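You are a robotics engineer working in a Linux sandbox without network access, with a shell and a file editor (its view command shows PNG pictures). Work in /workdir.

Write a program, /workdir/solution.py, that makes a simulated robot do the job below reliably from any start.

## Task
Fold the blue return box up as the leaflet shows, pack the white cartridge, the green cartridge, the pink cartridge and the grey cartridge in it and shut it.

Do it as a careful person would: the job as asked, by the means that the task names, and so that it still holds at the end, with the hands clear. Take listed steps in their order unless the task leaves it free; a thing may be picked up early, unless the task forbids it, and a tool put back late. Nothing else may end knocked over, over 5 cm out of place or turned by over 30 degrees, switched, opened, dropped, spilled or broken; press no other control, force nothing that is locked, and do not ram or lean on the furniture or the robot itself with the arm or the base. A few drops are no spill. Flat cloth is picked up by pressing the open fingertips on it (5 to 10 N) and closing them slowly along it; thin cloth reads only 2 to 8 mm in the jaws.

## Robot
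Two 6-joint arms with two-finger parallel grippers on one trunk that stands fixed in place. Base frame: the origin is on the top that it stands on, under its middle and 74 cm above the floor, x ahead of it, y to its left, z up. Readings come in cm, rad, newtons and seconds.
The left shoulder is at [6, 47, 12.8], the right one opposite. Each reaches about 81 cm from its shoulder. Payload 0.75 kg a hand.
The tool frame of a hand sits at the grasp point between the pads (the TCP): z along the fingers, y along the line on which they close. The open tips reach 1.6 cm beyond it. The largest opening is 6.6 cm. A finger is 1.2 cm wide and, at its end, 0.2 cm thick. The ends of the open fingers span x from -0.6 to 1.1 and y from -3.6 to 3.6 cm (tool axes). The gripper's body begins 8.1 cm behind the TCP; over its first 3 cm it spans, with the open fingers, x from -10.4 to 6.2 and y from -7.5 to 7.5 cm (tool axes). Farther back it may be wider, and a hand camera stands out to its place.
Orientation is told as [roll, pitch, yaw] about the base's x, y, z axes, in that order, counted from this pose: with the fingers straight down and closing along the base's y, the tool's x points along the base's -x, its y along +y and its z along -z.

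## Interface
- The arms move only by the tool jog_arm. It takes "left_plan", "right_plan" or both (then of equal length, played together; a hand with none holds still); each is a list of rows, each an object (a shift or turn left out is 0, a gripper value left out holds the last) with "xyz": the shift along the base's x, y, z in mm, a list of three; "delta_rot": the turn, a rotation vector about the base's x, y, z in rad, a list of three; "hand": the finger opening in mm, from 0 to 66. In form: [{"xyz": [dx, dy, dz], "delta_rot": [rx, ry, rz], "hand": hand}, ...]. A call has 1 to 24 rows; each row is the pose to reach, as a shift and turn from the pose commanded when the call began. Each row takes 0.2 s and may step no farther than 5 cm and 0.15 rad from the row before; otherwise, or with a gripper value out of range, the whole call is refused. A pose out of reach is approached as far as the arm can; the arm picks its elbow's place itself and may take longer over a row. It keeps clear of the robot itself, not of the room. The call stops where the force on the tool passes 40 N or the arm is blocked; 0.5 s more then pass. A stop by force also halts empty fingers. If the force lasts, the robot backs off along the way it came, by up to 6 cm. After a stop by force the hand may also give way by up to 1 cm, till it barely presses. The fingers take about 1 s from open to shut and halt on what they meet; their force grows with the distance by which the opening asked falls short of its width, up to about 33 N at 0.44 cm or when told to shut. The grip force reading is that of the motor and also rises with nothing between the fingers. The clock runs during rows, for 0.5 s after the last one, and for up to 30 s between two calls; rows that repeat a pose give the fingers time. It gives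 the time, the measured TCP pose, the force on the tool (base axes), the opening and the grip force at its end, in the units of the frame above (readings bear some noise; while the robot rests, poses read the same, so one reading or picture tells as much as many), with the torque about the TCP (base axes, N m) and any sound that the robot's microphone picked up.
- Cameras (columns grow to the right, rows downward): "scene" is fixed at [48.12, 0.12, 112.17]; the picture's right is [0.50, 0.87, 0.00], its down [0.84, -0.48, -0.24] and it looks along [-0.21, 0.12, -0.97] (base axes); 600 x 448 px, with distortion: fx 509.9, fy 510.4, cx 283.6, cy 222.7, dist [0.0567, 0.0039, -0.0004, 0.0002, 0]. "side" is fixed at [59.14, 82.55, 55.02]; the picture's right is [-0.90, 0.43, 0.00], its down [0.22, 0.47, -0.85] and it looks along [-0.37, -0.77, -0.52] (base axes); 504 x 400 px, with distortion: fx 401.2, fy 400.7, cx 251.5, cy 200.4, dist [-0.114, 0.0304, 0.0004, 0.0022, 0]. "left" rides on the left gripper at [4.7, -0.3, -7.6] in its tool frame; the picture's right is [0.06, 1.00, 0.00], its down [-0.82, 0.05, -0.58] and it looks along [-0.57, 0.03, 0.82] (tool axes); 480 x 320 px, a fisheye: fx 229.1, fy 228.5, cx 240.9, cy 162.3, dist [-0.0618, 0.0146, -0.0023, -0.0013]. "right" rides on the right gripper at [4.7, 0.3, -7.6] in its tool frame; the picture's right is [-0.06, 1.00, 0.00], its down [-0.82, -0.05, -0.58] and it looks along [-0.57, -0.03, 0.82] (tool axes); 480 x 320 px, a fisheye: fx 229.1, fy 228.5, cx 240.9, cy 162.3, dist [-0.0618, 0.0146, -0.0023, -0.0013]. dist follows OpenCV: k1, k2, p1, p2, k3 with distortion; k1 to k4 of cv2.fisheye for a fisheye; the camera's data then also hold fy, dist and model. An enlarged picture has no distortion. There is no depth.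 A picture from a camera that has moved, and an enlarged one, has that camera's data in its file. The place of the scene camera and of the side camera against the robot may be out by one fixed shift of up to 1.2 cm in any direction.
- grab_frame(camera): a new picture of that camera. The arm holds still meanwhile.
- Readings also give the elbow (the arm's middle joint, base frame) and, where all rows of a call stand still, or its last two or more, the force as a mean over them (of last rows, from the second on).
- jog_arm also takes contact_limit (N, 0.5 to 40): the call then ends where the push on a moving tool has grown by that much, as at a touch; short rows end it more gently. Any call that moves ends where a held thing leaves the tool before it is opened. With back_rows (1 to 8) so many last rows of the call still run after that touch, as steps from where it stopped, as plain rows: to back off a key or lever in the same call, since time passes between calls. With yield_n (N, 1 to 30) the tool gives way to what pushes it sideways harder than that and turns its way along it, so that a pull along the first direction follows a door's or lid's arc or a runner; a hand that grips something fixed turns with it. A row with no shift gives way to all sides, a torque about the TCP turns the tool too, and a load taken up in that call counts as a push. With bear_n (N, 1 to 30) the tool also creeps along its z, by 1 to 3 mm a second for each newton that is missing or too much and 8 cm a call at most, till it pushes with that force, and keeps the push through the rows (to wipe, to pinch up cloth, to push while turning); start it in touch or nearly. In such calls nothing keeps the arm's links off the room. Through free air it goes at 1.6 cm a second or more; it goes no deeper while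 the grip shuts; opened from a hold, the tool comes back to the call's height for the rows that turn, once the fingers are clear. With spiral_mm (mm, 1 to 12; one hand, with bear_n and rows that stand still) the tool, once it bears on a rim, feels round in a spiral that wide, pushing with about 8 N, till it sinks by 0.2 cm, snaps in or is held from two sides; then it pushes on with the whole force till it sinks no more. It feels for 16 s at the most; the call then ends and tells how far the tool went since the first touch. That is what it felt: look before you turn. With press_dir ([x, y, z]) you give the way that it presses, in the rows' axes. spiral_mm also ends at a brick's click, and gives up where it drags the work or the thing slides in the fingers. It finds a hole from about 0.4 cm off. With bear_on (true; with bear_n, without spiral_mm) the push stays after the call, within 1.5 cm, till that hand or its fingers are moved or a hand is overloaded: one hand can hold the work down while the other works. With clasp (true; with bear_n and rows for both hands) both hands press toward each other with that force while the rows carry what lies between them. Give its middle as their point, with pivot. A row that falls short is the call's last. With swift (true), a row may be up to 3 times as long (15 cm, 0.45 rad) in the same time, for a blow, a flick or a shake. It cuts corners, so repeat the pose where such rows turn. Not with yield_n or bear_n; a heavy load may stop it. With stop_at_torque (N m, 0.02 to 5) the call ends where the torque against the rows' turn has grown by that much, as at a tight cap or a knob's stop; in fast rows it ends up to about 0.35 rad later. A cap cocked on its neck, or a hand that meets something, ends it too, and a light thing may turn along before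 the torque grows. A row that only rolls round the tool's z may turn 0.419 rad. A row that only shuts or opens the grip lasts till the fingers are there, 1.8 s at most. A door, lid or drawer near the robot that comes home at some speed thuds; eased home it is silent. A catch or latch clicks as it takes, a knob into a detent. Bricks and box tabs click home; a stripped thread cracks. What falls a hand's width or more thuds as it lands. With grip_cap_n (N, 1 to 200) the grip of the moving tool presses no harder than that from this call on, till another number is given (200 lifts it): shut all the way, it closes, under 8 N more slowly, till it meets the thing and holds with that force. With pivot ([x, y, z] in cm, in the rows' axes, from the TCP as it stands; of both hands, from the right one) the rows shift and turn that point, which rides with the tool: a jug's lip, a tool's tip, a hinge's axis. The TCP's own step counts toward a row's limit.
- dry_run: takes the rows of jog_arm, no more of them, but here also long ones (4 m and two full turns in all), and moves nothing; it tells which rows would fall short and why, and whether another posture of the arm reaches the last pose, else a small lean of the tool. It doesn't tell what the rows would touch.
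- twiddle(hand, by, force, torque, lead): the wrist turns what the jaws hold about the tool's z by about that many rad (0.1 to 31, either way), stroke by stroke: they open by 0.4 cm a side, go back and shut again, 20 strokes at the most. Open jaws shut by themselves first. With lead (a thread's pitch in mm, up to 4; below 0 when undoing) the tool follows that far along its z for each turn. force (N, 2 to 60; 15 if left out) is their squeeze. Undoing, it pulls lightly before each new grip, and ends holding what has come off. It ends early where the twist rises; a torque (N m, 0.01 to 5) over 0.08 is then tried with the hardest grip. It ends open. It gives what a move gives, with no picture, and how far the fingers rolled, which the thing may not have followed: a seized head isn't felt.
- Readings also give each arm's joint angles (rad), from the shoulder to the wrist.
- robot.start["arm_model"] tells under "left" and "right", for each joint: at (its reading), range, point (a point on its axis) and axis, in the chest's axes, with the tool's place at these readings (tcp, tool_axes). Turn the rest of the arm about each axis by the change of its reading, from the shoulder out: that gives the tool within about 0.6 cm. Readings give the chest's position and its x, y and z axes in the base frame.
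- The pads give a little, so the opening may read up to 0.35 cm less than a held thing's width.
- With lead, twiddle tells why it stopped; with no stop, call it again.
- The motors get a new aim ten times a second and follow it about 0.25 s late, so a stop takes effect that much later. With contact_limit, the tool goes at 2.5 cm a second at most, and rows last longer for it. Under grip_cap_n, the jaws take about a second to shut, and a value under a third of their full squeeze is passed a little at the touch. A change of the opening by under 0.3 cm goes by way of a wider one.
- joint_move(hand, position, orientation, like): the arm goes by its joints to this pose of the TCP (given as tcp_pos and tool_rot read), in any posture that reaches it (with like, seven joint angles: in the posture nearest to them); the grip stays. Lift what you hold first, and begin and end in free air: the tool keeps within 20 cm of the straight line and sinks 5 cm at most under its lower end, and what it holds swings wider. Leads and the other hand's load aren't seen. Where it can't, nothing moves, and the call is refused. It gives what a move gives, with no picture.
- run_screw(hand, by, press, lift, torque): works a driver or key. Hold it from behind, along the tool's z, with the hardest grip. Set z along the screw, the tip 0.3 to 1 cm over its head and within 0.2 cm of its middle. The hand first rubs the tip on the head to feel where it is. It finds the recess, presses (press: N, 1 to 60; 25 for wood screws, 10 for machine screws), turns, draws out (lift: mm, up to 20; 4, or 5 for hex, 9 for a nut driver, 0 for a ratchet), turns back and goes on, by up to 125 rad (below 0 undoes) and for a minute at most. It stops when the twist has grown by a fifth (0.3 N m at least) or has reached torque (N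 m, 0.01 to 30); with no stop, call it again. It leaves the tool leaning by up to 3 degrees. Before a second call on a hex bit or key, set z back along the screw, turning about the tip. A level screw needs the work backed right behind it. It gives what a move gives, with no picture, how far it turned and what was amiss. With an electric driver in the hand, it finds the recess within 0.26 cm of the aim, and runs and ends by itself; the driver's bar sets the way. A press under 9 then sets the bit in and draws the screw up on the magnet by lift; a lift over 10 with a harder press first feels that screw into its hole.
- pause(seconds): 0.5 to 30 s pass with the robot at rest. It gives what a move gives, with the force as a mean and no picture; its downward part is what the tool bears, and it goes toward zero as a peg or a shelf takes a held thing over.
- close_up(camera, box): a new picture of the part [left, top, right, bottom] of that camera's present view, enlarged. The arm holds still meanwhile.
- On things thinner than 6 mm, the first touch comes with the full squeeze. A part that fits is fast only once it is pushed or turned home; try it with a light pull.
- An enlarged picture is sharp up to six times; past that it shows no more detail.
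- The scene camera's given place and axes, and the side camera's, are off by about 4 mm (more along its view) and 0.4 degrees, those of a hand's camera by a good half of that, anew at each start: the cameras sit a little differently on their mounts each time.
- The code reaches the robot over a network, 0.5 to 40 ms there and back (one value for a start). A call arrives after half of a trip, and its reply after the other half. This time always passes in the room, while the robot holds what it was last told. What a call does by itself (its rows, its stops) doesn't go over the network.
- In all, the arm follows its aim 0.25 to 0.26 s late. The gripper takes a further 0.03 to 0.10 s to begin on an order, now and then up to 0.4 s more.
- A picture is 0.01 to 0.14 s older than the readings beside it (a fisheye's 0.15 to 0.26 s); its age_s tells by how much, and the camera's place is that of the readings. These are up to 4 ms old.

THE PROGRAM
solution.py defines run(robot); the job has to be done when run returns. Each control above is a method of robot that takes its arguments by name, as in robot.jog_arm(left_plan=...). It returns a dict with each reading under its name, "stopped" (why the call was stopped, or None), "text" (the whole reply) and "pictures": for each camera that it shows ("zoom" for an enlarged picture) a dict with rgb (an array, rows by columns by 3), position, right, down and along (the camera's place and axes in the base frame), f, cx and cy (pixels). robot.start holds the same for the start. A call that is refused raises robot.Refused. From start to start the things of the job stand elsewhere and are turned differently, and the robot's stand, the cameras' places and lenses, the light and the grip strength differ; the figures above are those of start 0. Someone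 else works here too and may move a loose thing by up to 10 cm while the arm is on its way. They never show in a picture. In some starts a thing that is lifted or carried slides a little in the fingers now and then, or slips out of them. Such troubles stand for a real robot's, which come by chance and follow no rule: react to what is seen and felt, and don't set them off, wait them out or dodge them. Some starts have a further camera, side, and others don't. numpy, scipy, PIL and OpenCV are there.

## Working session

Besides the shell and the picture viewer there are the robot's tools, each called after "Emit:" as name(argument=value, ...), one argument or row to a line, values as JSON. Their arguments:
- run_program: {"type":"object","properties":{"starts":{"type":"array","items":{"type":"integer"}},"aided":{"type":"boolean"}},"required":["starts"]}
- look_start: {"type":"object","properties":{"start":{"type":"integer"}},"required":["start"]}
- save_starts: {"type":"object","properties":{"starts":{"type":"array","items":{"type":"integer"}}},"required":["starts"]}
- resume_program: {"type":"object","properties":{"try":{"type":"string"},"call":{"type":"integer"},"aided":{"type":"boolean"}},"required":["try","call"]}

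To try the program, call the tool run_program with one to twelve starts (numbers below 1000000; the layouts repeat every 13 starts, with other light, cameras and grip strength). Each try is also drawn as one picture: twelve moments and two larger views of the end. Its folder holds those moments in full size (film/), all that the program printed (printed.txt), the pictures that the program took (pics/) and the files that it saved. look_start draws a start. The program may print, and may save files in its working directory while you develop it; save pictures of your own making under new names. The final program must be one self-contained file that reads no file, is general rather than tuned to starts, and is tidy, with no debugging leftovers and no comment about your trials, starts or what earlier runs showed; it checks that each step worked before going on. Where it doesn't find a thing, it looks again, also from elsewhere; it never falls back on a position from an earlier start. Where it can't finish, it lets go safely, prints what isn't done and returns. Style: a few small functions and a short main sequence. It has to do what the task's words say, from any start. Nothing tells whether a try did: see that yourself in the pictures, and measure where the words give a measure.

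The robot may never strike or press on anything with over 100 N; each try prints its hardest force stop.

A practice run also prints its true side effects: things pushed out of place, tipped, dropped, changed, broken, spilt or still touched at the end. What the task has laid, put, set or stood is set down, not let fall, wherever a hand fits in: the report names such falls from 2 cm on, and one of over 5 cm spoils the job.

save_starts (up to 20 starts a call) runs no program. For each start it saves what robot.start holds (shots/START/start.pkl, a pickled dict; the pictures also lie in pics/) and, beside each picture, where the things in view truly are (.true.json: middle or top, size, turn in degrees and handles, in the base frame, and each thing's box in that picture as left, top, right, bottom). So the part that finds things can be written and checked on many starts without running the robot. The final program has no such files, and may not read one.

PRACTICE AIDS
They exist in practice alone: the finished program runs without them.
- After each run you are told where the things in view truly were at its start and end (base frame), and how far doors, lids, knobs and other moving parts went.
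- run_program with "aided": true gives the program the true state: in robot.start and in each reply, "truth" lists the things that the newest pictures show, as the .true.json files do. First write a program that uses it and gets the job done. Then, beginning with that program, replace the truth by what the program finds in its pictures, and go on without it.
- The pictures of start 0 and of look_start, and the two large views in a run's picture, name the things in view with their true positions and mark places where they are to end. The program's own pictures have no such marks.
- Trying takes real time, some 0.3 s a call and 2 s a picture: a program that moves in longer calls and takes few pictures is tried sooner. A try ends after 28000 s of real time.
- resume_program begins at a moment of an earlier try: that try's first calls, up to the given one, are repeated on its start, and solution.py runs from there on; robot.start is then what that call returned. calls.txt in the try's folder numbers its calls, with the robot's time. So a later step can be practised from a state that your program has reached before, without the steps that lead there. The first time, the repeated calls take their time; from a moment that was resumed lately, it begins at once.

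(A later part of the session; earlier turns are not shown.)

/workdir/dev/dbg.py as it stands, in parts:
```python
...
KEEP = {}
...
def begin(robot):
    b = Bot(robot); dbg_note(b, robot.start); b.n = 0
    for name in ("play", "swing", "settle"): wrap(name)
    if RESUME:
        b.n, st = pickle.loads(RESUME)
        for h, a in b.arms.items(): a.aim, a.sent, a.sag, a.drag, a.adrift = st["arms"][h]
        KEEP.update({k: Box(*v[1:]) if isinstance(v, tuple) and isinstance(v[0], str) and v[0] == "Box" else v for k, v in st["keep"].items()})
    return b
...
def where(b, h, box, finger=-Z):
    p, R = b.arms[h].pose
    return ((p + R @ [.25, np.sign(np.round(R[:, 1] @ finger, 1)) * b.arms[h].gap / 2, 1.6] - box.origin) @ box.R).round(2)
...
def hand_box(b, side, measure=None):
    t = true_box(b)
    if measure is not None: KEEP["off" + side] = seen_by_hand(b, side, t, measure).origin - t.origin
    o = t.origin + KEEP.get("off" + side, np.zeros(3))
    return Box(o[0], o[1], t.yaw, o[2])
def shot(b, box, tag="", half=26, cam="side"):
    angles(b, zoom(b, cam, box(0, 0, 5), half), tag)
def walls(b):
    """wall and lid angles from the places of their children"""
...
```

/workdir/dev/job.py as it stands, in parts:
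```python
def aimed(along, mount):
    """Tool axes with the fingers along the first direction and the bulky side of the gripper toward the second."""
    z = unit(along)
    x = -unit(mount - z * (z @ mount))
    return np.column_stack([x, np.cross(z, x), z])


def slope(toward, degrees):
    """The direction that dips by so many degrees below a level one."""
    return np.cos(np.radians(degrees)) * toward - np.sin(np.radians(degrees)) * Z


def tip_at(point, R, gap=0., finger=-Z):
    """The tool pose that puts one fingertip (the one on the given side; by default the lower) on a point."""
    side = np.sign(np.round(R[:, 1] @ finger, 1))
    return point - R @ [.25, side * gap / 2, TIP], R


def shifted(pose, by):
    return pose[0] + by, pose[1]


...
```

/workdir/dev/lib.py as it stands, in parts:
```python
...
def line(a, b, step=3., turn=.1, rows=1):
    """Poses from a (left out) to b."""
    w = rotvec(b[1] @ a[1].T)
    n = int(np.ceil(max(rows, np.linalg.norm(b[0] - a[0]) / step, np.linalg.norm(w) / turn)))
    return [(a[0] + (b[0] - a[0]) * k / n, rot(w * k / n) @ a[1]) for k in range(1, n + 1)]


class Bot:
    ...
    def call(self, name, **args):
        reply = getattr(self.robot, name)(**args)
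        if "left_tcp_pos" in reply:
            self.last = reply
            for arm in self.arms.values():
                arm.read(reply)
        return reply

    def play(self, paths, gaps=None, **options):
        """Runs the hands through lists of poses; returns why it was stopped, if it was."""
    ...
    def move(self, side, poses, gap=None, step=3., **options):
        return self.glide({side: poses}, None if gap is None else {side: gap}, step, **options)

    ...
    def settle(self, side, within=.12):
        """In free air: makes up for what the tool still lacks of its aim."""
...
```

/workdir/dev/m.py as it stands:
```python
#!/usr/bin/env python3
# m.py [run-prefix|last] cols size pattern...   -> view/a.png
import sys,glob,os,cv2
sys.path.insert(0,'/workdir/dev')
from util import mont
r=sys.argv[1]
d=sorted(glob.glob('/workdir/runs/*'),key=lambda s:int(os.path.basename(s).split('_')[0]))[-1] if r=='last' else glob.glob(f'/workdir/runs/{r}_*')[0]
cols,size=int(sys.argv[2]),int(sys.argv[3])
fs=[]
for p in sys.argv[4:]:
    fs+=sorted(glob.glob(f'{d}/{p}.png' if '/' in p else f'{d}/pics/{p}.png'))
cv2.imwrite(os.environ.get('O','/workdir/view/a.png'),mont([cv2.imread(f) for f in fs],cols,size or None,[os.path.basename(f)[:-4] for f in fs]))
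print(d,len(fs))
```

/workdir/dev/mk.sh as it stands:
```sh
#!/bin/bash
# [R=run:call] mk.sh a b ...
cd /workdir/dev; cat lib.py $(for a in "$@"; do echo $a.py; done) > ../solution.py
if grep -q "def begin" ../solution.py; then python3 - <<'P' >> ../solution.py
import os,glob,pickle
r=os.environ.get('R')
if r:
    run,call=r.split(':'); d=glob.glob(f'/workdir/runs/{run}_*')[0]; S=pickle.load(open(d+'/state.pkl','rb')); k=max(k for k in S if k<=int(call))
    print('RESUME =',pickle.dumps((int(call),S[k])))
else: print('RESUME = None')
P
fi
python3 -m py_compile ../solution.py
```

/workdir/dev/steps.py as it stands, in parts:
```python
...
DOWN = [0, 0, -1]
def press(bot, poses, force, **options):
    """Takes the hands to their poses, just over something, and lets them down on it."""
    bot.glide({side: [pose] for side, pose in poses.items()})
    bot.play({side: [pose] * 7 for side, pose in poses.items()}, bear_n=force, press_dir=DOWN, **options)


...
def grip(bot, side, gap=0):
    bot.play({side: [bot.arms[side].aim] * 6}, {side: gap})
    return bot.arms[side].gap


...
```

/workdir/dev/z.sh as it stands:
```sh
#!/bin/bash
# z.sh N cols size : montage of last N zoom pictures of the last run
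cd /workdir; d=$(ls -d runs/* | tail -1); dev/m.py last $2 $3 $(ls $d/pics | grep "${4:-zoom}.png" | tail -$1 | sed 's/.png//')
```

Emit:
resume_program(
  try="runs/061_start0",
  call=593,
  aided=true,
)

```text
start 0: the program ran to its end; ended at 636 s after 26 calls; force stops 0; side effects: filter box front is still touched; filter box lid is still touched; filter box flap is still touched; filter box right dust is still touched; picture: runs/062_start0/film.png
truly, at the start (base frame, cm): blue return box middle [26.3, -10.1, 0.2], turned 69.0 degrees; white cartridge middle [33.4, 44.7, 1.5], turned 168.0 degrees; blue return box inside top [26.0, -9.9, 0.3], turned 69.0 degrees; green cartridge middle [31.7, 38.2, 1.5], turned 162.0 degrees; pink cartridge middle [30.0, 31.8, 1.5], turned 168.0 degrees; grey cartridge middle [28.3, 25.3, 1.5], turned 162.0 degrees; blue return box left front ear middle [30.5, -26.1, 0.2], turned to -0.0 degrees (shut 90.0, open 0.0); small filter tray middle [30.8, 35.0, 0.6], turned 165.0 degrees; blue return box left inner wall middle [18.9, -29.6, 0.2], turned to 0.0 degrees (shut 90.0, open 0.0); blue return box left wall top middle [20.1, -26.4, 0.2], turned to 0.0 degrees (shut 90.0, open 0.0); blue return box left outer wall middle [21.3, -23.2, 0.2], turned to 0.0 degrees (shut 90.0, open 0.0); blue return box front wall middle [35.5, -13.6, 0.2], turned to 0.0 degrees (shut 90.0, open 0.0); blue return box left back ear middle [12.5, -19.2, 0.2], turned to 0.0 degrees (shut 90.0, open 0.0); blue return box right inner wall middle [33.8, 9.5, 0.2], turned to 0.0 degrees (shut 90.0, open 0.0)
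truly, at the end (base frame, cm): blue return box middle [30.0, -1.1, 0.2], turned 86.0 degrees; green cartridge middle [32.4, -6.2, 1.4], turned 176.0 degrees; blue return box right lid wing middle [30.5, 6.2, 8.2], turned to 172.0 degrees (shut 90.0, open 0.0); blue return box right wall top middle [30.8, 9.4, 6.5], turned to 82.0 degrees (shut 90.0, open 0.0); blue return box tuck flap middle [36.1, -1.5, 7.6], turned to 103.8 degrees (shut 90.0, open 0.0); blue return box right inner wall middle [30.7, 9.0, 3.5], turned to 97.3 degrees (shut 90.0, open 0.0); blue return box right outer wall middle [30.8, 9.7, 3.3], turned to 89.6 degrees (shut 90.0, open 0.0); blue return box front wall middle [37.0, -1.6, 3.3], turned to 84.1 degrees (shut 90.0, open 0.0); blue return box lid middle [29.7, -1.1, 8.4], turned to 71.1 degrees (shut 90.0, open 0.0); blue return box back wall middle [23.5, -0.7, 3.3], turned to 91.2 degrees (shut 90.0, open 0.0); blue return box left lid wing middle [29.9, -10.6, 6.2], turned to 95.7 degrees (shut 90.0, open 0.0); blue return box left front ear middle [33.3, -11.9, 3.5], turned to 89.6 degrees (shut 90.0, open 0.0); blue return box left wall top middle [29.3, -11.6, 6.5], turned to 80.5 degrees (shut 90.0, open 0.0); blue return box left inner wall middle [29.3, -11.2, 3.5], turned to 98.8 degrees (shut 90.0, open 0.0); blue return box left back ear middle [25.7, -11.4, 3.1], turned to 89.6 degrees (shut 90.0, open 0.0); small filter tray middle [30.8, 35.0, 0.6], turned 165.0 degrees
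truly, parts that move: blue return box left front ear turns from 90 (shut) to 0 (open) degrees: -0 at the start, -0 to 89.6 on the way, 89.6 at the end; blue return box left inner wall turns from 90 (shut) to 0 (open) degrees: 0 at the start, 0 to 98.8 on the way, 98.8 at the end; blue return box left wall top turns from 90 (shut) to 0 (open) degrees: 0 at the start, 0 to 80.5 on the way, 80.5 at the end; blue return box left outer wall turns from 90 (shut) to 0 (open) degrees: 0 at the start, 0 to 0 on the way, 0 at the end; blue return box front wall turns from 90 (shut) to 0 (open) degrees: 0 at the start, 0 to 90 on the way, 84.1 at the end; blue return box left back ear turns from 90 (shut) to 0 (open) degrees: 0 at the start, 0 to 89.6 on the way, 89.6 at the end; blue return box right inner wall turns from 90 (shut) to 0 (open) degrees: 0 at the start, 0 to 97.3 on the way, 97.3 at the end; blue return box right lid wing turns from 90 (shut) to 0 (open) degrees: 172 at the start, 172 to 172 on the way, 172 at the end
594  right lid wing=172 t+=82 tuck flap=105 F=90 lid=49 i+=97 o+=90 fe+=90 B=91 left lid wing=96 [([30.3, -1.2, 0.2], 88.0, 0)]
[ 5.41 -5.39  8.92] [ 6.66  0.71 11.12] [21.  21.4  3.9] [ 1.  -2.1 -2.4]
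597 WALLS right lid wing=172@118 tuck flap=119 t+=82 F=90@89 fe+=90@134 lid=48@116 i+=97 o+=90 B=91@93 left lid wing=96@128 [30.2, -1.2, 0.2] 87.0 0
[ 5.3  -4.07  8.51] [ 6.61  0.77 11.16] [19.3 21.5  2.6] [-2.4 -1.5 -2.3]
600 WALLS right lid wing=172@119 t+=82 tuck flap=116 F=90@91 fe+=90@134 i+=97 lid=51@117 o+=90 B=91@91 left lid wing=96@129 [30.1, -1.1, 0.2] 87.0 0
[ 5.27 -4.41  7.56] [ 6.7   0.55 10.87] [-1.3 -3.8  4.9] [-11.    4.8   2.3]
603 WALLS right lid wing=172@122 t+=82 tuck flap=112 F=90@89 fe+=90@134 i+=97 o+=90 lid=56@120 B=91@92 left lid wing=96@132 [30.0, -1.2, 0.2] 86.0 0
[ 5.14 -4.94  6.65] [ 6.66  0.16 10.23] [11.3  8.9  9.3] [-16.6   9.6   5.5]
606 WALLS right lid wing=172@124 t+=82 tuck flap=107 F=84@83 i+=97 fe+=90@129 o+=90 lid=61@122 B=91@92 left lid wing=96@134 [30.1, -1.2, 0.3] 86.0 1
[ 5.11 -5.71  6.56] [ 6.63 -0.38  9.68] [11.1  6.1 13.7] [-14.8   9.    7.5]
608  right lid wing=172 t+=82 tuck flap=107 F=84 i+=97 fe+=90 o+=90 lid=61 B=91 left lid wing=96 [([30.1, -1.2, 0.3], 86.0, 1)]
610  right lid wing=172 t+=82 tuck flap=107 F=84 i+=97 fe+=90 o+=90 lid=61 B=91 left lid wing=96 [([30.1, -1.2, 0.3], 86.0, 1)]
615 WALLS right lid wing=172@130 t+=82 tuck flap=104 fe+=90@129 i+=97 o+=90 F=84@83 lid=71@128 B=91@93 left lid wing=96@140 [30.0, -1.1, 0.2] 86.0 0
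[ 5.21 -5.69  6.55] [ 6.64 -0.67  8.14] [10.   5.2 13.5] [-14.1   3.6   4.4]
616  right lid wing=172 t+=82 tuck flap=104 fe+=90 i+=97 o+=90 F=84 lid=71 B=91 left lid wing=96 [([30.0, -1.1, 0.2], 86.0, 0)]
617  right lid wing=172 t+=82 tuck flap=104 fe+=90 i+=97 o+=90 F=84 lid=71 B=91 left lid wing=96 [([30.0, -1.1, 0.2], 86.0, 0)]
```

```bash
cd /workdir; dev/z.sh 6 3 520
```

```text
/workdir/runs/062_start0 6
```

View /workdir/view/a.png

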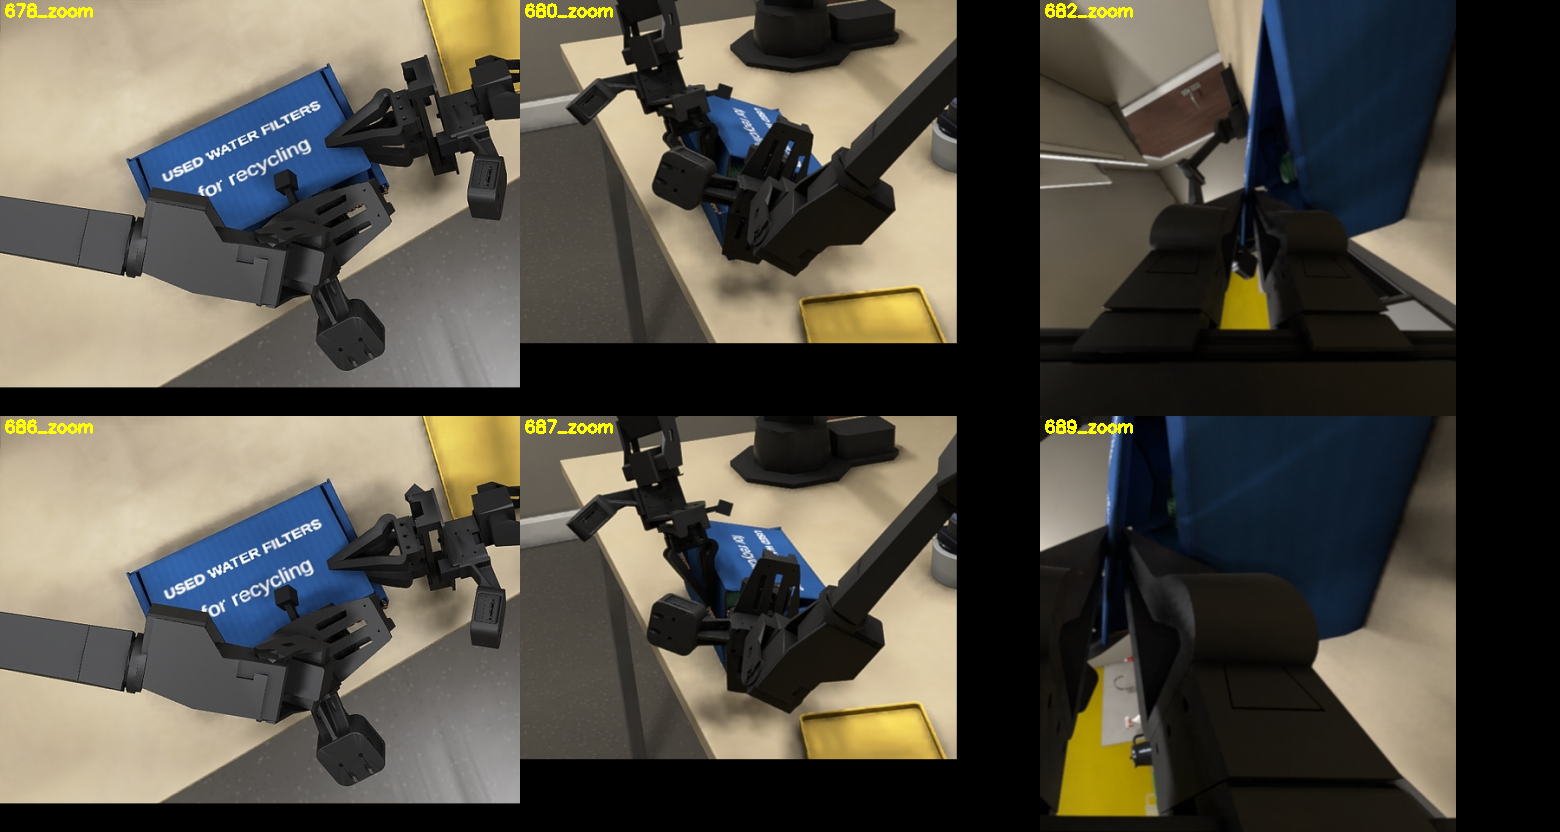

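```bash
cd /workdir; cat > dev/e47.py <<'E'
def run(robot):
    b = bot = begin(robot); left = b.arms[L]; right = b.arms[Rt]
    box = KEEP["box"]; rb = hand_box(b, Rt)
    def st(): walls(b); print(where(b, Rt, rb), where(b, L, rb), right.force, left.force)
    R = aimed(slope(rb.U, 55), -rb.V)
    b.move(Rt, [shifted(right.aim, -2.5 * rb.V + 2 * Z), tip_at(rb(1, -9, 14), R), tip_at(rb(-2, -4, 13), R)], step=1.5); b.settle(Rt); st()
    press(b, {Rt: tip_at(rb(-2, -4, 11.2), R)}, 1); st()
    grip(b, L, 1.6); st()
    b.move(L, [shifted(left.aim, -5 * left.aim[1][:, 2])], step=.5); st(); shot(b, box, cam="scene"); shot(b, box, cam="side")
    b.move(L, [shifted(left.aim, 6 * box.U + 3 * Z)]); st()
    for k in range(3):
        b.play({Rt: line(right.aim, shifted(right.aim, -.2 * rb.V), rows=8)}, bear_n=3, press_dir=DOWN); st()
    shot(b, box, cam="scene"); shot(b, box, cam="side")
    b.move(Rt, [shifted(right.aim, 6 * Z), shifted(right.aim, 10 * Z - 15 * rb.U)]); st()
    b.call("pause", seconds=5); st()
    shot(b, box, cam="scene"); shot(b, box, cam="side")
E
R=062:619 dev/mk.sh model job steps dbg s4 e47; tail -3 runs/062_start0/calls.txt
```

```text
617 636.4 s close_up
618 636.4 s grab_frame
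619 636.4 s close_up
```

Emit:
resume_program(
  try="runs/062_start0",
  call=619,
  aided=true,
)

```text
start 0: the program ran to its end; ended at 668 s after 44 calls; force stops 0; side effects: none; picture: runs/063_start0/film.png
truly, at the start (base frame, cm): blue return box middle [26.3, -10.1, 0.2], turned 69.0 degrees; white cartridge middle [33.4, 44.7, 1.5], turned 168.0 degrees; blue return box inside top [26.0, -9.9, 0.3], turned 69.0 degrees; green cartridge middle [31.7, 38.2, 1.5], turned 162.0 degrees; pink cartridge middle [30.0, 31.8, 1.5], turned 168.0 degrees; grey cartridge middle [28.3, 25.3, 1.5], turned 162.0 degrees; blue return box left front ear middle [30.5, -26.1, 0.2], turned to -0.0 degrees (shut 90.0, open 0.0); small filter tray middle [30.8, 35.0, 0.6], turned 165.0 degrees; blue return box left inner wall middle [18.9, -29.6, 0.2], turned to 0.0 degrees (shut 90.0, open 0.0); blue return box left wall top middle [20.1, -26.4, 0.2], turned to 0.0 degrees (shut 90.0, open 0.0); blue return box left outer wall middle [21.3, -23.2, 0.2], turned to 0.0 degrees (shut 90.0, open 0.0); blue return box front wall middle [35.5, -13.6, 0.2], turned to 0.0 degrees (shut 90.0, open 0.0); blue return box left back ear middle [12.5, -19.2, 0.2], turned to 0.0 degrees (shut 90.0, open 0.0); blue return box right inner wall middle [33.8, 9.5, 0.2], turned to 0.0 degrees (shut 90.0, open 0.0)
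truly, at the end (base frame, cm): blue return box middle [30.9, -0.3, 0.2], turned 85.0 degrees; white cartridge middle [32.5, 1.4, 1.4], turned 178.0 degrees; green cartridge middle [33.2, -5.5, 1.4], turned 175.0 degrees; pink cartridge middle [28.0, 4.7, 1.4], turned 177.0 degrees; grey cartridge middle [27.8, -2.0, 1.4], turned 177.0 degrees; blue return box right wall top middle [31.9, 10.2, 6.5], turned to 82.0 degrees (shut 90.0, open 0.0); blue return box right lid wing middle [32.3, 8.8, 5.7], turned to 103.2 degrees (shut 90.0, open 0.0); blue return box right outer wall middle [31.9, 10.5, 3.3], turned to 89.6 degrees (shut 90.0, open 0.0); blue return box right inner wall middle [31.9, 9.8, 3.4], turned to 97.3 degrees (shut 90.0, open 0.0); blue return box left wall top middle [30.0, -10.8, 6.5], turned to 80.4 degrees (shut 90.0, open 0.0); blue return box left lid wing middle [30.6, -9.8, 5.7], turned to 95.6 degrees (shut 90.0, open 0.0); blue return box left front ear middle [33.9, -11.1, 3.5], turned to 89.6 degrees (shut 90.0, open 0.0); blue return box left outer wall middle [29.9, -11.1, 3.3], turned to 89.6 degrees (shut 90.0, open 0.0); blue return box left inner wall middle [30.0, -10.4, 3.5], turned to 98.8 degrees (shut 90.0, open 0.0); blue return box lid middle [30.8, -0.3, 7.9], turned to 75.8 degrees (shut 90.0, open 0.0); blue return box tuck flap middle [37.3, -0.9, 6.6], turned to 96.9 degrees (shut 90.0, open 0.0)
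truly, parts that move: blue return box left front ear turns from 90 (shut) to 0 (open) degrees: -0 at the start, -0 to 89.6 on the way, 89.6 at the end; blue return box left inner wall turns from 90 (shut) to 0 (open) degrees: 0 at the start, 0 to 98.8 on the way, 98.8 at the end; blue return box left wall top turns from 90 (shut) to 0 (open) degrees: 0 at the start, 0 to 80.5 on the way, 80.4 at the end; blue return box left outer wall turns from 90 (shut) to 0 (open) degrees: 0 at the start, 0 to 89.6 on the way, 89.6 at the end; blue return box front wall turns from 90 (shut) to 0 (open) degrees: 0 at the start, 0 to 90 on the way, 84.1 at the end; blue return box left back ear turns from 90 (shut) to 0 (open) degrees: 0 at the start, 0 to 0 on the way, 0 at the end; blue return box right inner wall turns from 90 (shut) to 0 (open) degrees: 0 at the start, 0 to 97.3 on the way, 97.3 at the end; blue return box right lid wing turns from 90 (shut) to 0 (open) degrees: 172 at the start, 103.2 to 172 on the way, 103.2 at the end
90@129 i-=99 [30.5, -0.9, 0.2] 85.0 0
[-2.1  -3.74 10.78] [ 6.82 -1.48  7.84] [ 0.  -1.2  5.7] [-3.3  1.7  1.4]
637 WALLS t+=82 tuck flap=98 right lid wing=103@138 lid=69@126 o+=90 i+=97 left lid wing=96@139 F=84@85 t-=80 fe-=90@128 i-=99 [30.7, -0.4, 0.2] 84.0 0
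[-2.08 -3.74 10.76] [11.76 -2.52  8.02] [-0.9  0.6  4.6] [ 9.9 -5.8 -8.9]
639  t+=82 tuck flap=98 right lid wing=103 fe+=90 lid=69 o+=90 i+=97 left lid wing=96 F=84 t-=80 fe-=90 [([30.7, -0.4, 0.2], 84.0, 0)]
641  t+=82 tuck flap=98 right lid wing=103 fe+=90 lid=69 o+=90 i+=97 left lid wing=96 F=84 t-=80 fe-=90 [([30.7, -0.4, 0.2], 84.0, 0)]
644 WALLS tuck flap=98 lid=69@126 left lid wing=96@139 F=84@85 t-=80 t+=82 fe-=90@128 right lid wing=103@138 i-=99 fe+=90@129 o+=90 [30.7, -0.4, 0.2] 84.0 0
[-2.08 -3.74 10.75] [17.46 -2.2  11.2 ] [-0.3 -1.4  4.4] [ 9.9 -3.9 -7. ]
647 WALLS tuck flap=98 lid=72@128 F=84@83 left lid wing=96@140 t-=80 t+=82 fe-=90@129 right lid wing=103@140 i-=99 o-=90 o+=90 [30.9, -0.3, 0.2] 85.0 0
[-1.86 -4.24 10.25] [17.56 -2.16 11.26] [-0.2  0.9  5.9] [ 9.9 -4.  -6.8]
650 WALLS tuck flap=97 lid=73@129 F=84@83 left lid wing=96@141 t-=80 t+=82 fe-=90@129 i-=99 right lid wing=103@141 o-=90 o+=90 [30.9, -0.3, 0.2] 85.0 0
[-1.88 -4.38  9.84] [17.58 -2.12 11.28] [-1.  -0.3  7. ] [ 7.5 -3.6 -7.2]
653 WALLS tuck flap=97 lid=76@130 F=84@83 left lid wing=96@142 t-=80 fe-=90@129 t+=82 i-=99 o-=90 right lid wing=103@143 o+=90 [30.9, -0.3, 0.2] 85.0 0
[-1.83 -4.55  9.42] [17.58 -2.1  11.31] [-2.2  0.9  5.4] [ 6.8 -2.5 -6.2]
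654  tuck flap=97 lid=76 F=84 left lid wing=96 t-=80 fe-=90 t+=82 i-=99 o-=90 right lid wing=103 o+=90 [([30.9, -0.3, 0.2], 85.0, 0)]
655  tuck flap=97 lid=76 F=84 left lid wing=96 t-=80 fe-=90 t+=82 i-=99 o-=90 right lid wing=103 o+=90 [([30.9, -0.3, 0.2], 85.0, 0)]
658 WALLS t+=82 right lid wing=103@143 o+=90 i+=97 t-=80 left lid wing=96@142 fe-=90@129 o-=90 i-=99 lid=76@130 tuck flap=97 [30.9, -0.3, 0.2] 85.0 0
[-16.91  -4.69  18.97] [17.6  -2.08 11.32] [10.2  7.1  2.6] [ 6.2 -2.9 -5.8]
661 WALLS t+=82 right lid wing=103@143 o+=90 i+=97 t-=80 left lid wing=96@142 fe-=90@129 o-=90 i-=99 lid=76@130 tuck flap=97 [30.9, -0.3, 0.2] 85.0 0
[-17.12  -4.61  18.94] [17.62 -2.04 11.37] [7.2 6.  0.3] [ 4.3 -1.1 -5.4]
662  t+=82 right lid wing=103 o+=90 fe+=90 i+=97 t-=80 left lid wing=96 fe-=90 o-=90 i-=99 lid=76 [([30.9, -0.3, 0.2], 85.0, 0)]
663  t+=82 right lid wing=103 o+=90 i+=97 t-=80 left lid wing=96 fe-=90 o-=90 i-=99 lid=76 tuck flap=97 [([30.9, -0.3, 0.2], 85.0, 0)]
```

```bash
cd /workdir; dev/z.sh 6 3 520; head -14 runs/063_start0/printed.txt | cut -c1-220
```

```text
/workdir/runs/063_start0 6
620  right lid wing=172 t+=82 tuck flap=104 i+=97 o+=90 F=84 lid=71 B=91 left lid wing=96 fe-=90 [([30.0, -1.1, 0.2], 86.0, 0)]
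627 WALLS right lid wing=172@129 t+=82 i+=97 o+=90 tuck flap=98 lid=71@128 F=84@85 left lid wing=96@139 t-=80 B=91@90 fe-=90@130 [30.5, -0.9, 0.2] 85.0 0
[-1.99 -3.98 13.16] [ 6.84 -1.32  8.14] [ -7.9 -10.5  -3.7] [-6.5  2.7  3.3]
631 WALLS right lid wing=172@129 t+=82 tuck flap=98 i+=97 o+=90 lid=71@127 F=84@85 left lid wing=96@139 t-=80 fe-=90@129 i-=99 [30.5, -0.9, 0.2] 85.0 0
[-2.08 -3.73 10.91] [ 6.84 -1.37  8.15] [1.6 2.7 5.5] [-5.9  3.7  4.9]
634 WALLS right lid wing=160@130 t+=82 tuck flap=98 i+=97 lid=69@126 o+=90 F=84@83 left lid wing=96@138 t-=80 fe-=90@129 i-=99 [30.5, -0.9, 0.2] 85.0 0
[-2.1  -3.74 10.78] [ 6.82 -1.48  7.84] [ 0.  -1.2  5.7] [-3.3  1.7  1.4]
637 WALLS t+=82 tuck flap=98 right lid wing=103@138 lid=69@126 o+=90 i+=97 left lid wing=96@139 F=84@85 t-=80 fe-=90@128 i-=99 [30.7, -0.4, 0.2] 84.0 0
[-2.08 -3.74 10.76] [11.76 -2.52  8.02] [-0.9  0.6  4.6] [ 9.9 -5.8 -8.9]
639  t+=82 tuck flap=98 right lid wing=103 fe+=90 lid=69 o+=90 i+=97 left lid wing=96 F=84 t-=80 fe-=90 [([30.7, -0.4, 0.2], 84.0, 0)]
641  t+=82 tuck flap=98 right lid wing=103 fe+=90 lid=69 o+=90 i+=97 left lid wing=96 F=84 t-=80 fe-=90 [([30.7, -0.4, 0.2], 84.0, 0)]
644 WALLS tuck flap=98 lid=69@126 left lid wing=96@139 F=84@85 t-=80 t+=82 fe-=90@128 right lid wing=103@138 i-=99 fe+=90@129 o+=90 [30.7, -0.4, 0.2] 84.0 0
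[-2.08 -3.74 10.75] [17.46 -2.2  11.2 ] [-0.3 -1.4  4.4] [ 9.9 -3.9 -7. ]
647 WALLS tuck flap=98 lid=72@128 F=84@83 left lid wing=96@140 t-=80 t+=82 fe-=90@129 right lid wing=103@140 i-=99 o-=90 o+=90 [30.9, -0.3, 0.2] 85.0 0
```

View /workdir/view/a.png

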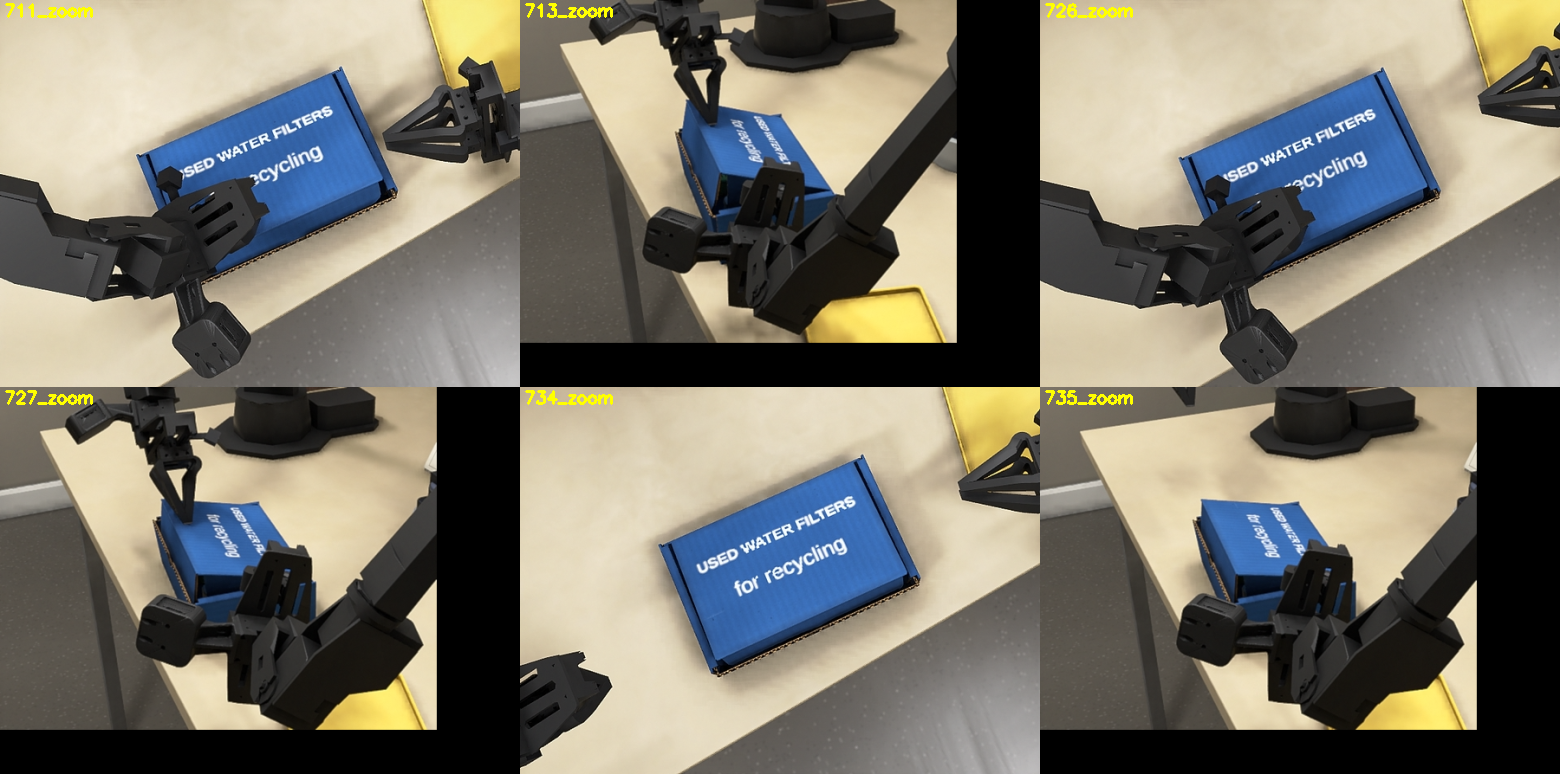

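```bash
cd /workdir; cat > dev/e48.py <<'E'
def run(robot):
    b = bot = begin(robot); left = b.arms[L]; right = b.arms[Rt]
    rb = hand_box(b, Rt)
    def st(): walls(b); print(where(b, Rt, rb), right.force)
    R = aimed(slope(rb.U, 55), -rb.V)
    b.move(Rt, [tip_at(rb(0, -4, 13), R)]); b.settle(Rt)
    b.move(Rt, [tip_at(rb(0, -4, 10), R)])
    for k in range(3):
        b.play({Rt: [right.aim] * 8}, bear_n=8, press_dir=DOWN); st()
    b.move(Rt, [shifted(right.aim, 6 * Z), shifted(right.aim, 10 * Z - 15 * rb.U)]); st()
    b.call("pause", seconds=10); st()
    shot(b, rb, cam="scene", half=16); shot(b, rb, cam="side", half=16)
E
R=063:663 dev/mk.sh model job steps dbg s4 e48; tail -1 runs/063_start0/calls.txt
```

```text
663 667.6 s close_up
```

Emit:
resume_program(
  try="runs/063_start0",
  call=663,
  aided=true,
)

```text
start 0: the program ran to its end; ended at 694 s after 26 calls; force stops 0; side effects: none; picture: runs/064_start0/film.png
truly, at the start (base frame, cm): blue return box middle [26.3, -10.1, 0.2], turned 69.0 degrees; white cartridge middle [33.4, 44.7, 1.5], turned 168.0 degrees; blue return box inside top [26.0, -9.9, 0.3], turned 69.0 degrees; green cartridge middle [31.7, 38.2, 1.5], turned 162.0 degrees; pink cartridge middle [30.0, 31.8, 1.5], turned 168.0 degrees; grey cartridge middle [28.3, 25.3, 1.5], turned 162.0 degrees; blue return box left front ear middle [30.5, -26.1, 0.2], turned to -0.0 degrees (shut 90.0, open 0.0); small filter tray middle [30.8, 35.0, 0.6], turned 165.0 degrees; blue return box left inner wall middle [18.9, -29.6, 0.2], turned to 0.0 degrees (shut 90.0, open 0.0); blue return box left wall top middle [20.1, -26.4, 0.2], turned to 0.0 degrees (shut 90.0, open 0.0); blue return box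 left outer wall middle [21.3, -23.2, 0.2], turned to 0.0 degrees (shut 90.0, open 0.0); blue return box front wall middle [35.5, -13.6, 0.2], turned to 0.0 degrees (shut 90.0, open 0.0); blue return box left back ear middle [12.5, -19.2, 0.2], turned to 0.0 degrees (shut 90.0, open 0.0); blue return box right inner wall middle [33.8, 9.5, 0.2], turned to 0.0 degrees (shut 90.0, open 0.0)
truly, at the end (base frame, cm): blue return box middle [30.9, -0.2, 0.2], turned 85.0 degrees; green cartridge middle [33.2, -5.3, 1.4], turned 175.0 degrees; blue return box right wall top middle [31.9, 10.3, 6.5], turned to 82.0 degrees (shut 90.0, open 0.0); blue return box right outer wall middle [31.9, 10.6, 3.3], turned to 89.6 degrees (shut 90.0, open 0.0); blue return box left wall top middle [30.0, -10.7, 6.5], turned to 80.4 degrees (shut 90.0, open 0.0); blue return box right inner wall middle [31.9, 9.9, 3.4], turned to 97.3 degrees (shut 90.0, open 0.0); blue return box right lid wing middle [31.8, 8.9, 3.9], turned to 103.2 degrees (shut 90.0, open 0.0); blue return box left front ear middle [33.9, -11.0, 3.5], turned to 89.6 degrees (shut 90.0, open 0.0); blue return box left lid wing middle [30.1, -9.6, 3.9], turned to 95.5 degrees (shut 90.0, open 0.0); blue return box left outer wall middle [29.9, -11.0, 3.3], turned to 89.6 degrees (shut 90.0, open 0.0); blue return box left inner wall middle [30.0, -10.3, 3.5], turned to 98.8 degrees (shut 90.0, open 0.0); blue return box left back ear middle [26.4, -10.3, 3.1], turned to 89.6 degrees (shut 90.0, open 0.0); blue return box lid middle [30.9, -0.2, 6.2], turned to 90.8 degrees (shut 90.0, open 0.0); blue return box front wall middle [37.9, -0.8, 3.3], turned to 84.1 degrees (shut 90.0, open 0.0); blue return box tuck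 flap middle [37.3, -0.8, 3.2], turned to 88.7 degrees (shut 90.0, open 0.0); small filter tray middle [30.8, 35.0, 0.6], turned 165.0 degrees
truly, parts that move: blue return box left front ear turns from 90 (shut) to 0 (open) degrees: -0 at the start, -0 to 89.6 on the way, 89.6 at the end; blue return box left inner wall turns from 90 (shut) to 0 (open) degrees: 0 at the start, 0 to 98.8 on the way, 98.8 at the end; blue return box left wall top turns from 90 (shut) to 0 (open) degrees: 0 at the start, 0 to 80.5 on the way, 80.4 at the end; blue return box left outer wall turns from 90 (shut) to 0 (open) degrees: 0 at the start, 0 to 89.6 on the way, 89.6 at the end; blue return box front wall turns from 90 (shut) to 0 (open) degrees: 0 at the start, 0 to 84.1 on the way, 84.1 at the end; blue return box left back ear turns from 90 (shut) to 0 (open) degrees: 0 at the start, 0 to 89.6 on the way, 89.6 at the end; blue return box right inner wall turns from 90 (shut) to 0 (open) degrees: 0 at the start, 0 to 97.3 on the way, 97.3 at the end; blue return box right lid wing turns from 90 (shut) to 0 (open) degrees: 172 at the start, 103.2 to 172 on the way, 103.2 at the end
664  t+=82 right lid wing=103 o+=90 i+=97 t-=80 left lid wing=96 fe-=90 o-=90 i-=99 lid=76 tuck flap=97 be-=90 [([30.9, -0.3, 0.2], 85.0, 0)]
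673 WALLS tuck flap=95 lid=80@133 F=84@83 t+=82 left lid wing=96@145 right lid wing=103@145 t-=80 fe-=90@129 o+=90 i-=99 i+=97 B=91@92 o-=90 [30.9, -0.3, 0.2] 85.0 0
[-0.   -3.96  8.41] [2.9 4.4 7.3]
676 WALLS tuck flap=91 lid=88@136 F=84@83 t+=82 left lid wing=96@149 fe-=90@129 right lid wing=103@149 t-=80 i-=99 i+=97 B=91@92 o-=90 o+=90 [30.9, -0.3, 0.2] 85.0 0
[-0.01 -3.98  6.82] [2.1 2.  5.8]
679 WALLS tuck flap=89 F=84@85 lid=91@138 t+=82 left lid wing=96@151 fe-=90@129 right lid wing=103@151 t-=80 i-=99 B=91@90 i+=97 o-=90 o+=90 [31.0, -0.1, 0.2] 85.0 0
[ 0.12 -3.99  6.26] [ 3.1 -0.1 13.1]
682 WALLS t+=82 o+=90 t-=80 i+=97 right lid wing=103@151 fe-=90@129 left lid wing=96@151 o-=90 i-=99 be-=90@136 lid=91@138 F=84@83 tuck flap=89 [30.9, -0.2, 0.2] 85.0 0
[-14.63  -4.14  15.87] [11.   7.6  1.6]
685 WALLS t+=82 o+=90 t-=80 i+=97 right lid wing=103@151 fe-=90@129 left lid wing=96@151 o-=90 i-=99 be-=90@136 lid=91@138 F=84@83 tuck flap=89 [30.9, -0.2, 0.2] 85.0 0
[-14.89  -3.93  15.92] [6.  4.5 0.1]
687  t+=82 o+=90 fe+=90 t-=80 i+=97 right lid wing=103 fe-=90 left lid wing=96 o-=90 i-=99 be-=90 lid=91 F=84 tuck flap=89 [([30.9, -0.2, 0.2], 85.0, 0)]
689  t+=82 o+=90 t-=80 i+=97 right lid wing=103 fe-=90 left lid wing=96 o-=90 i-=99 be-=90 lid=91 F=84 tuck flap=89 [([30.9, -0.2, 0.2], 85.0, 0)]
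```

```bash
cd /workdir; dev/z.sh 2 2 600
```

```text
/workdir/runs/064_start0 2
```

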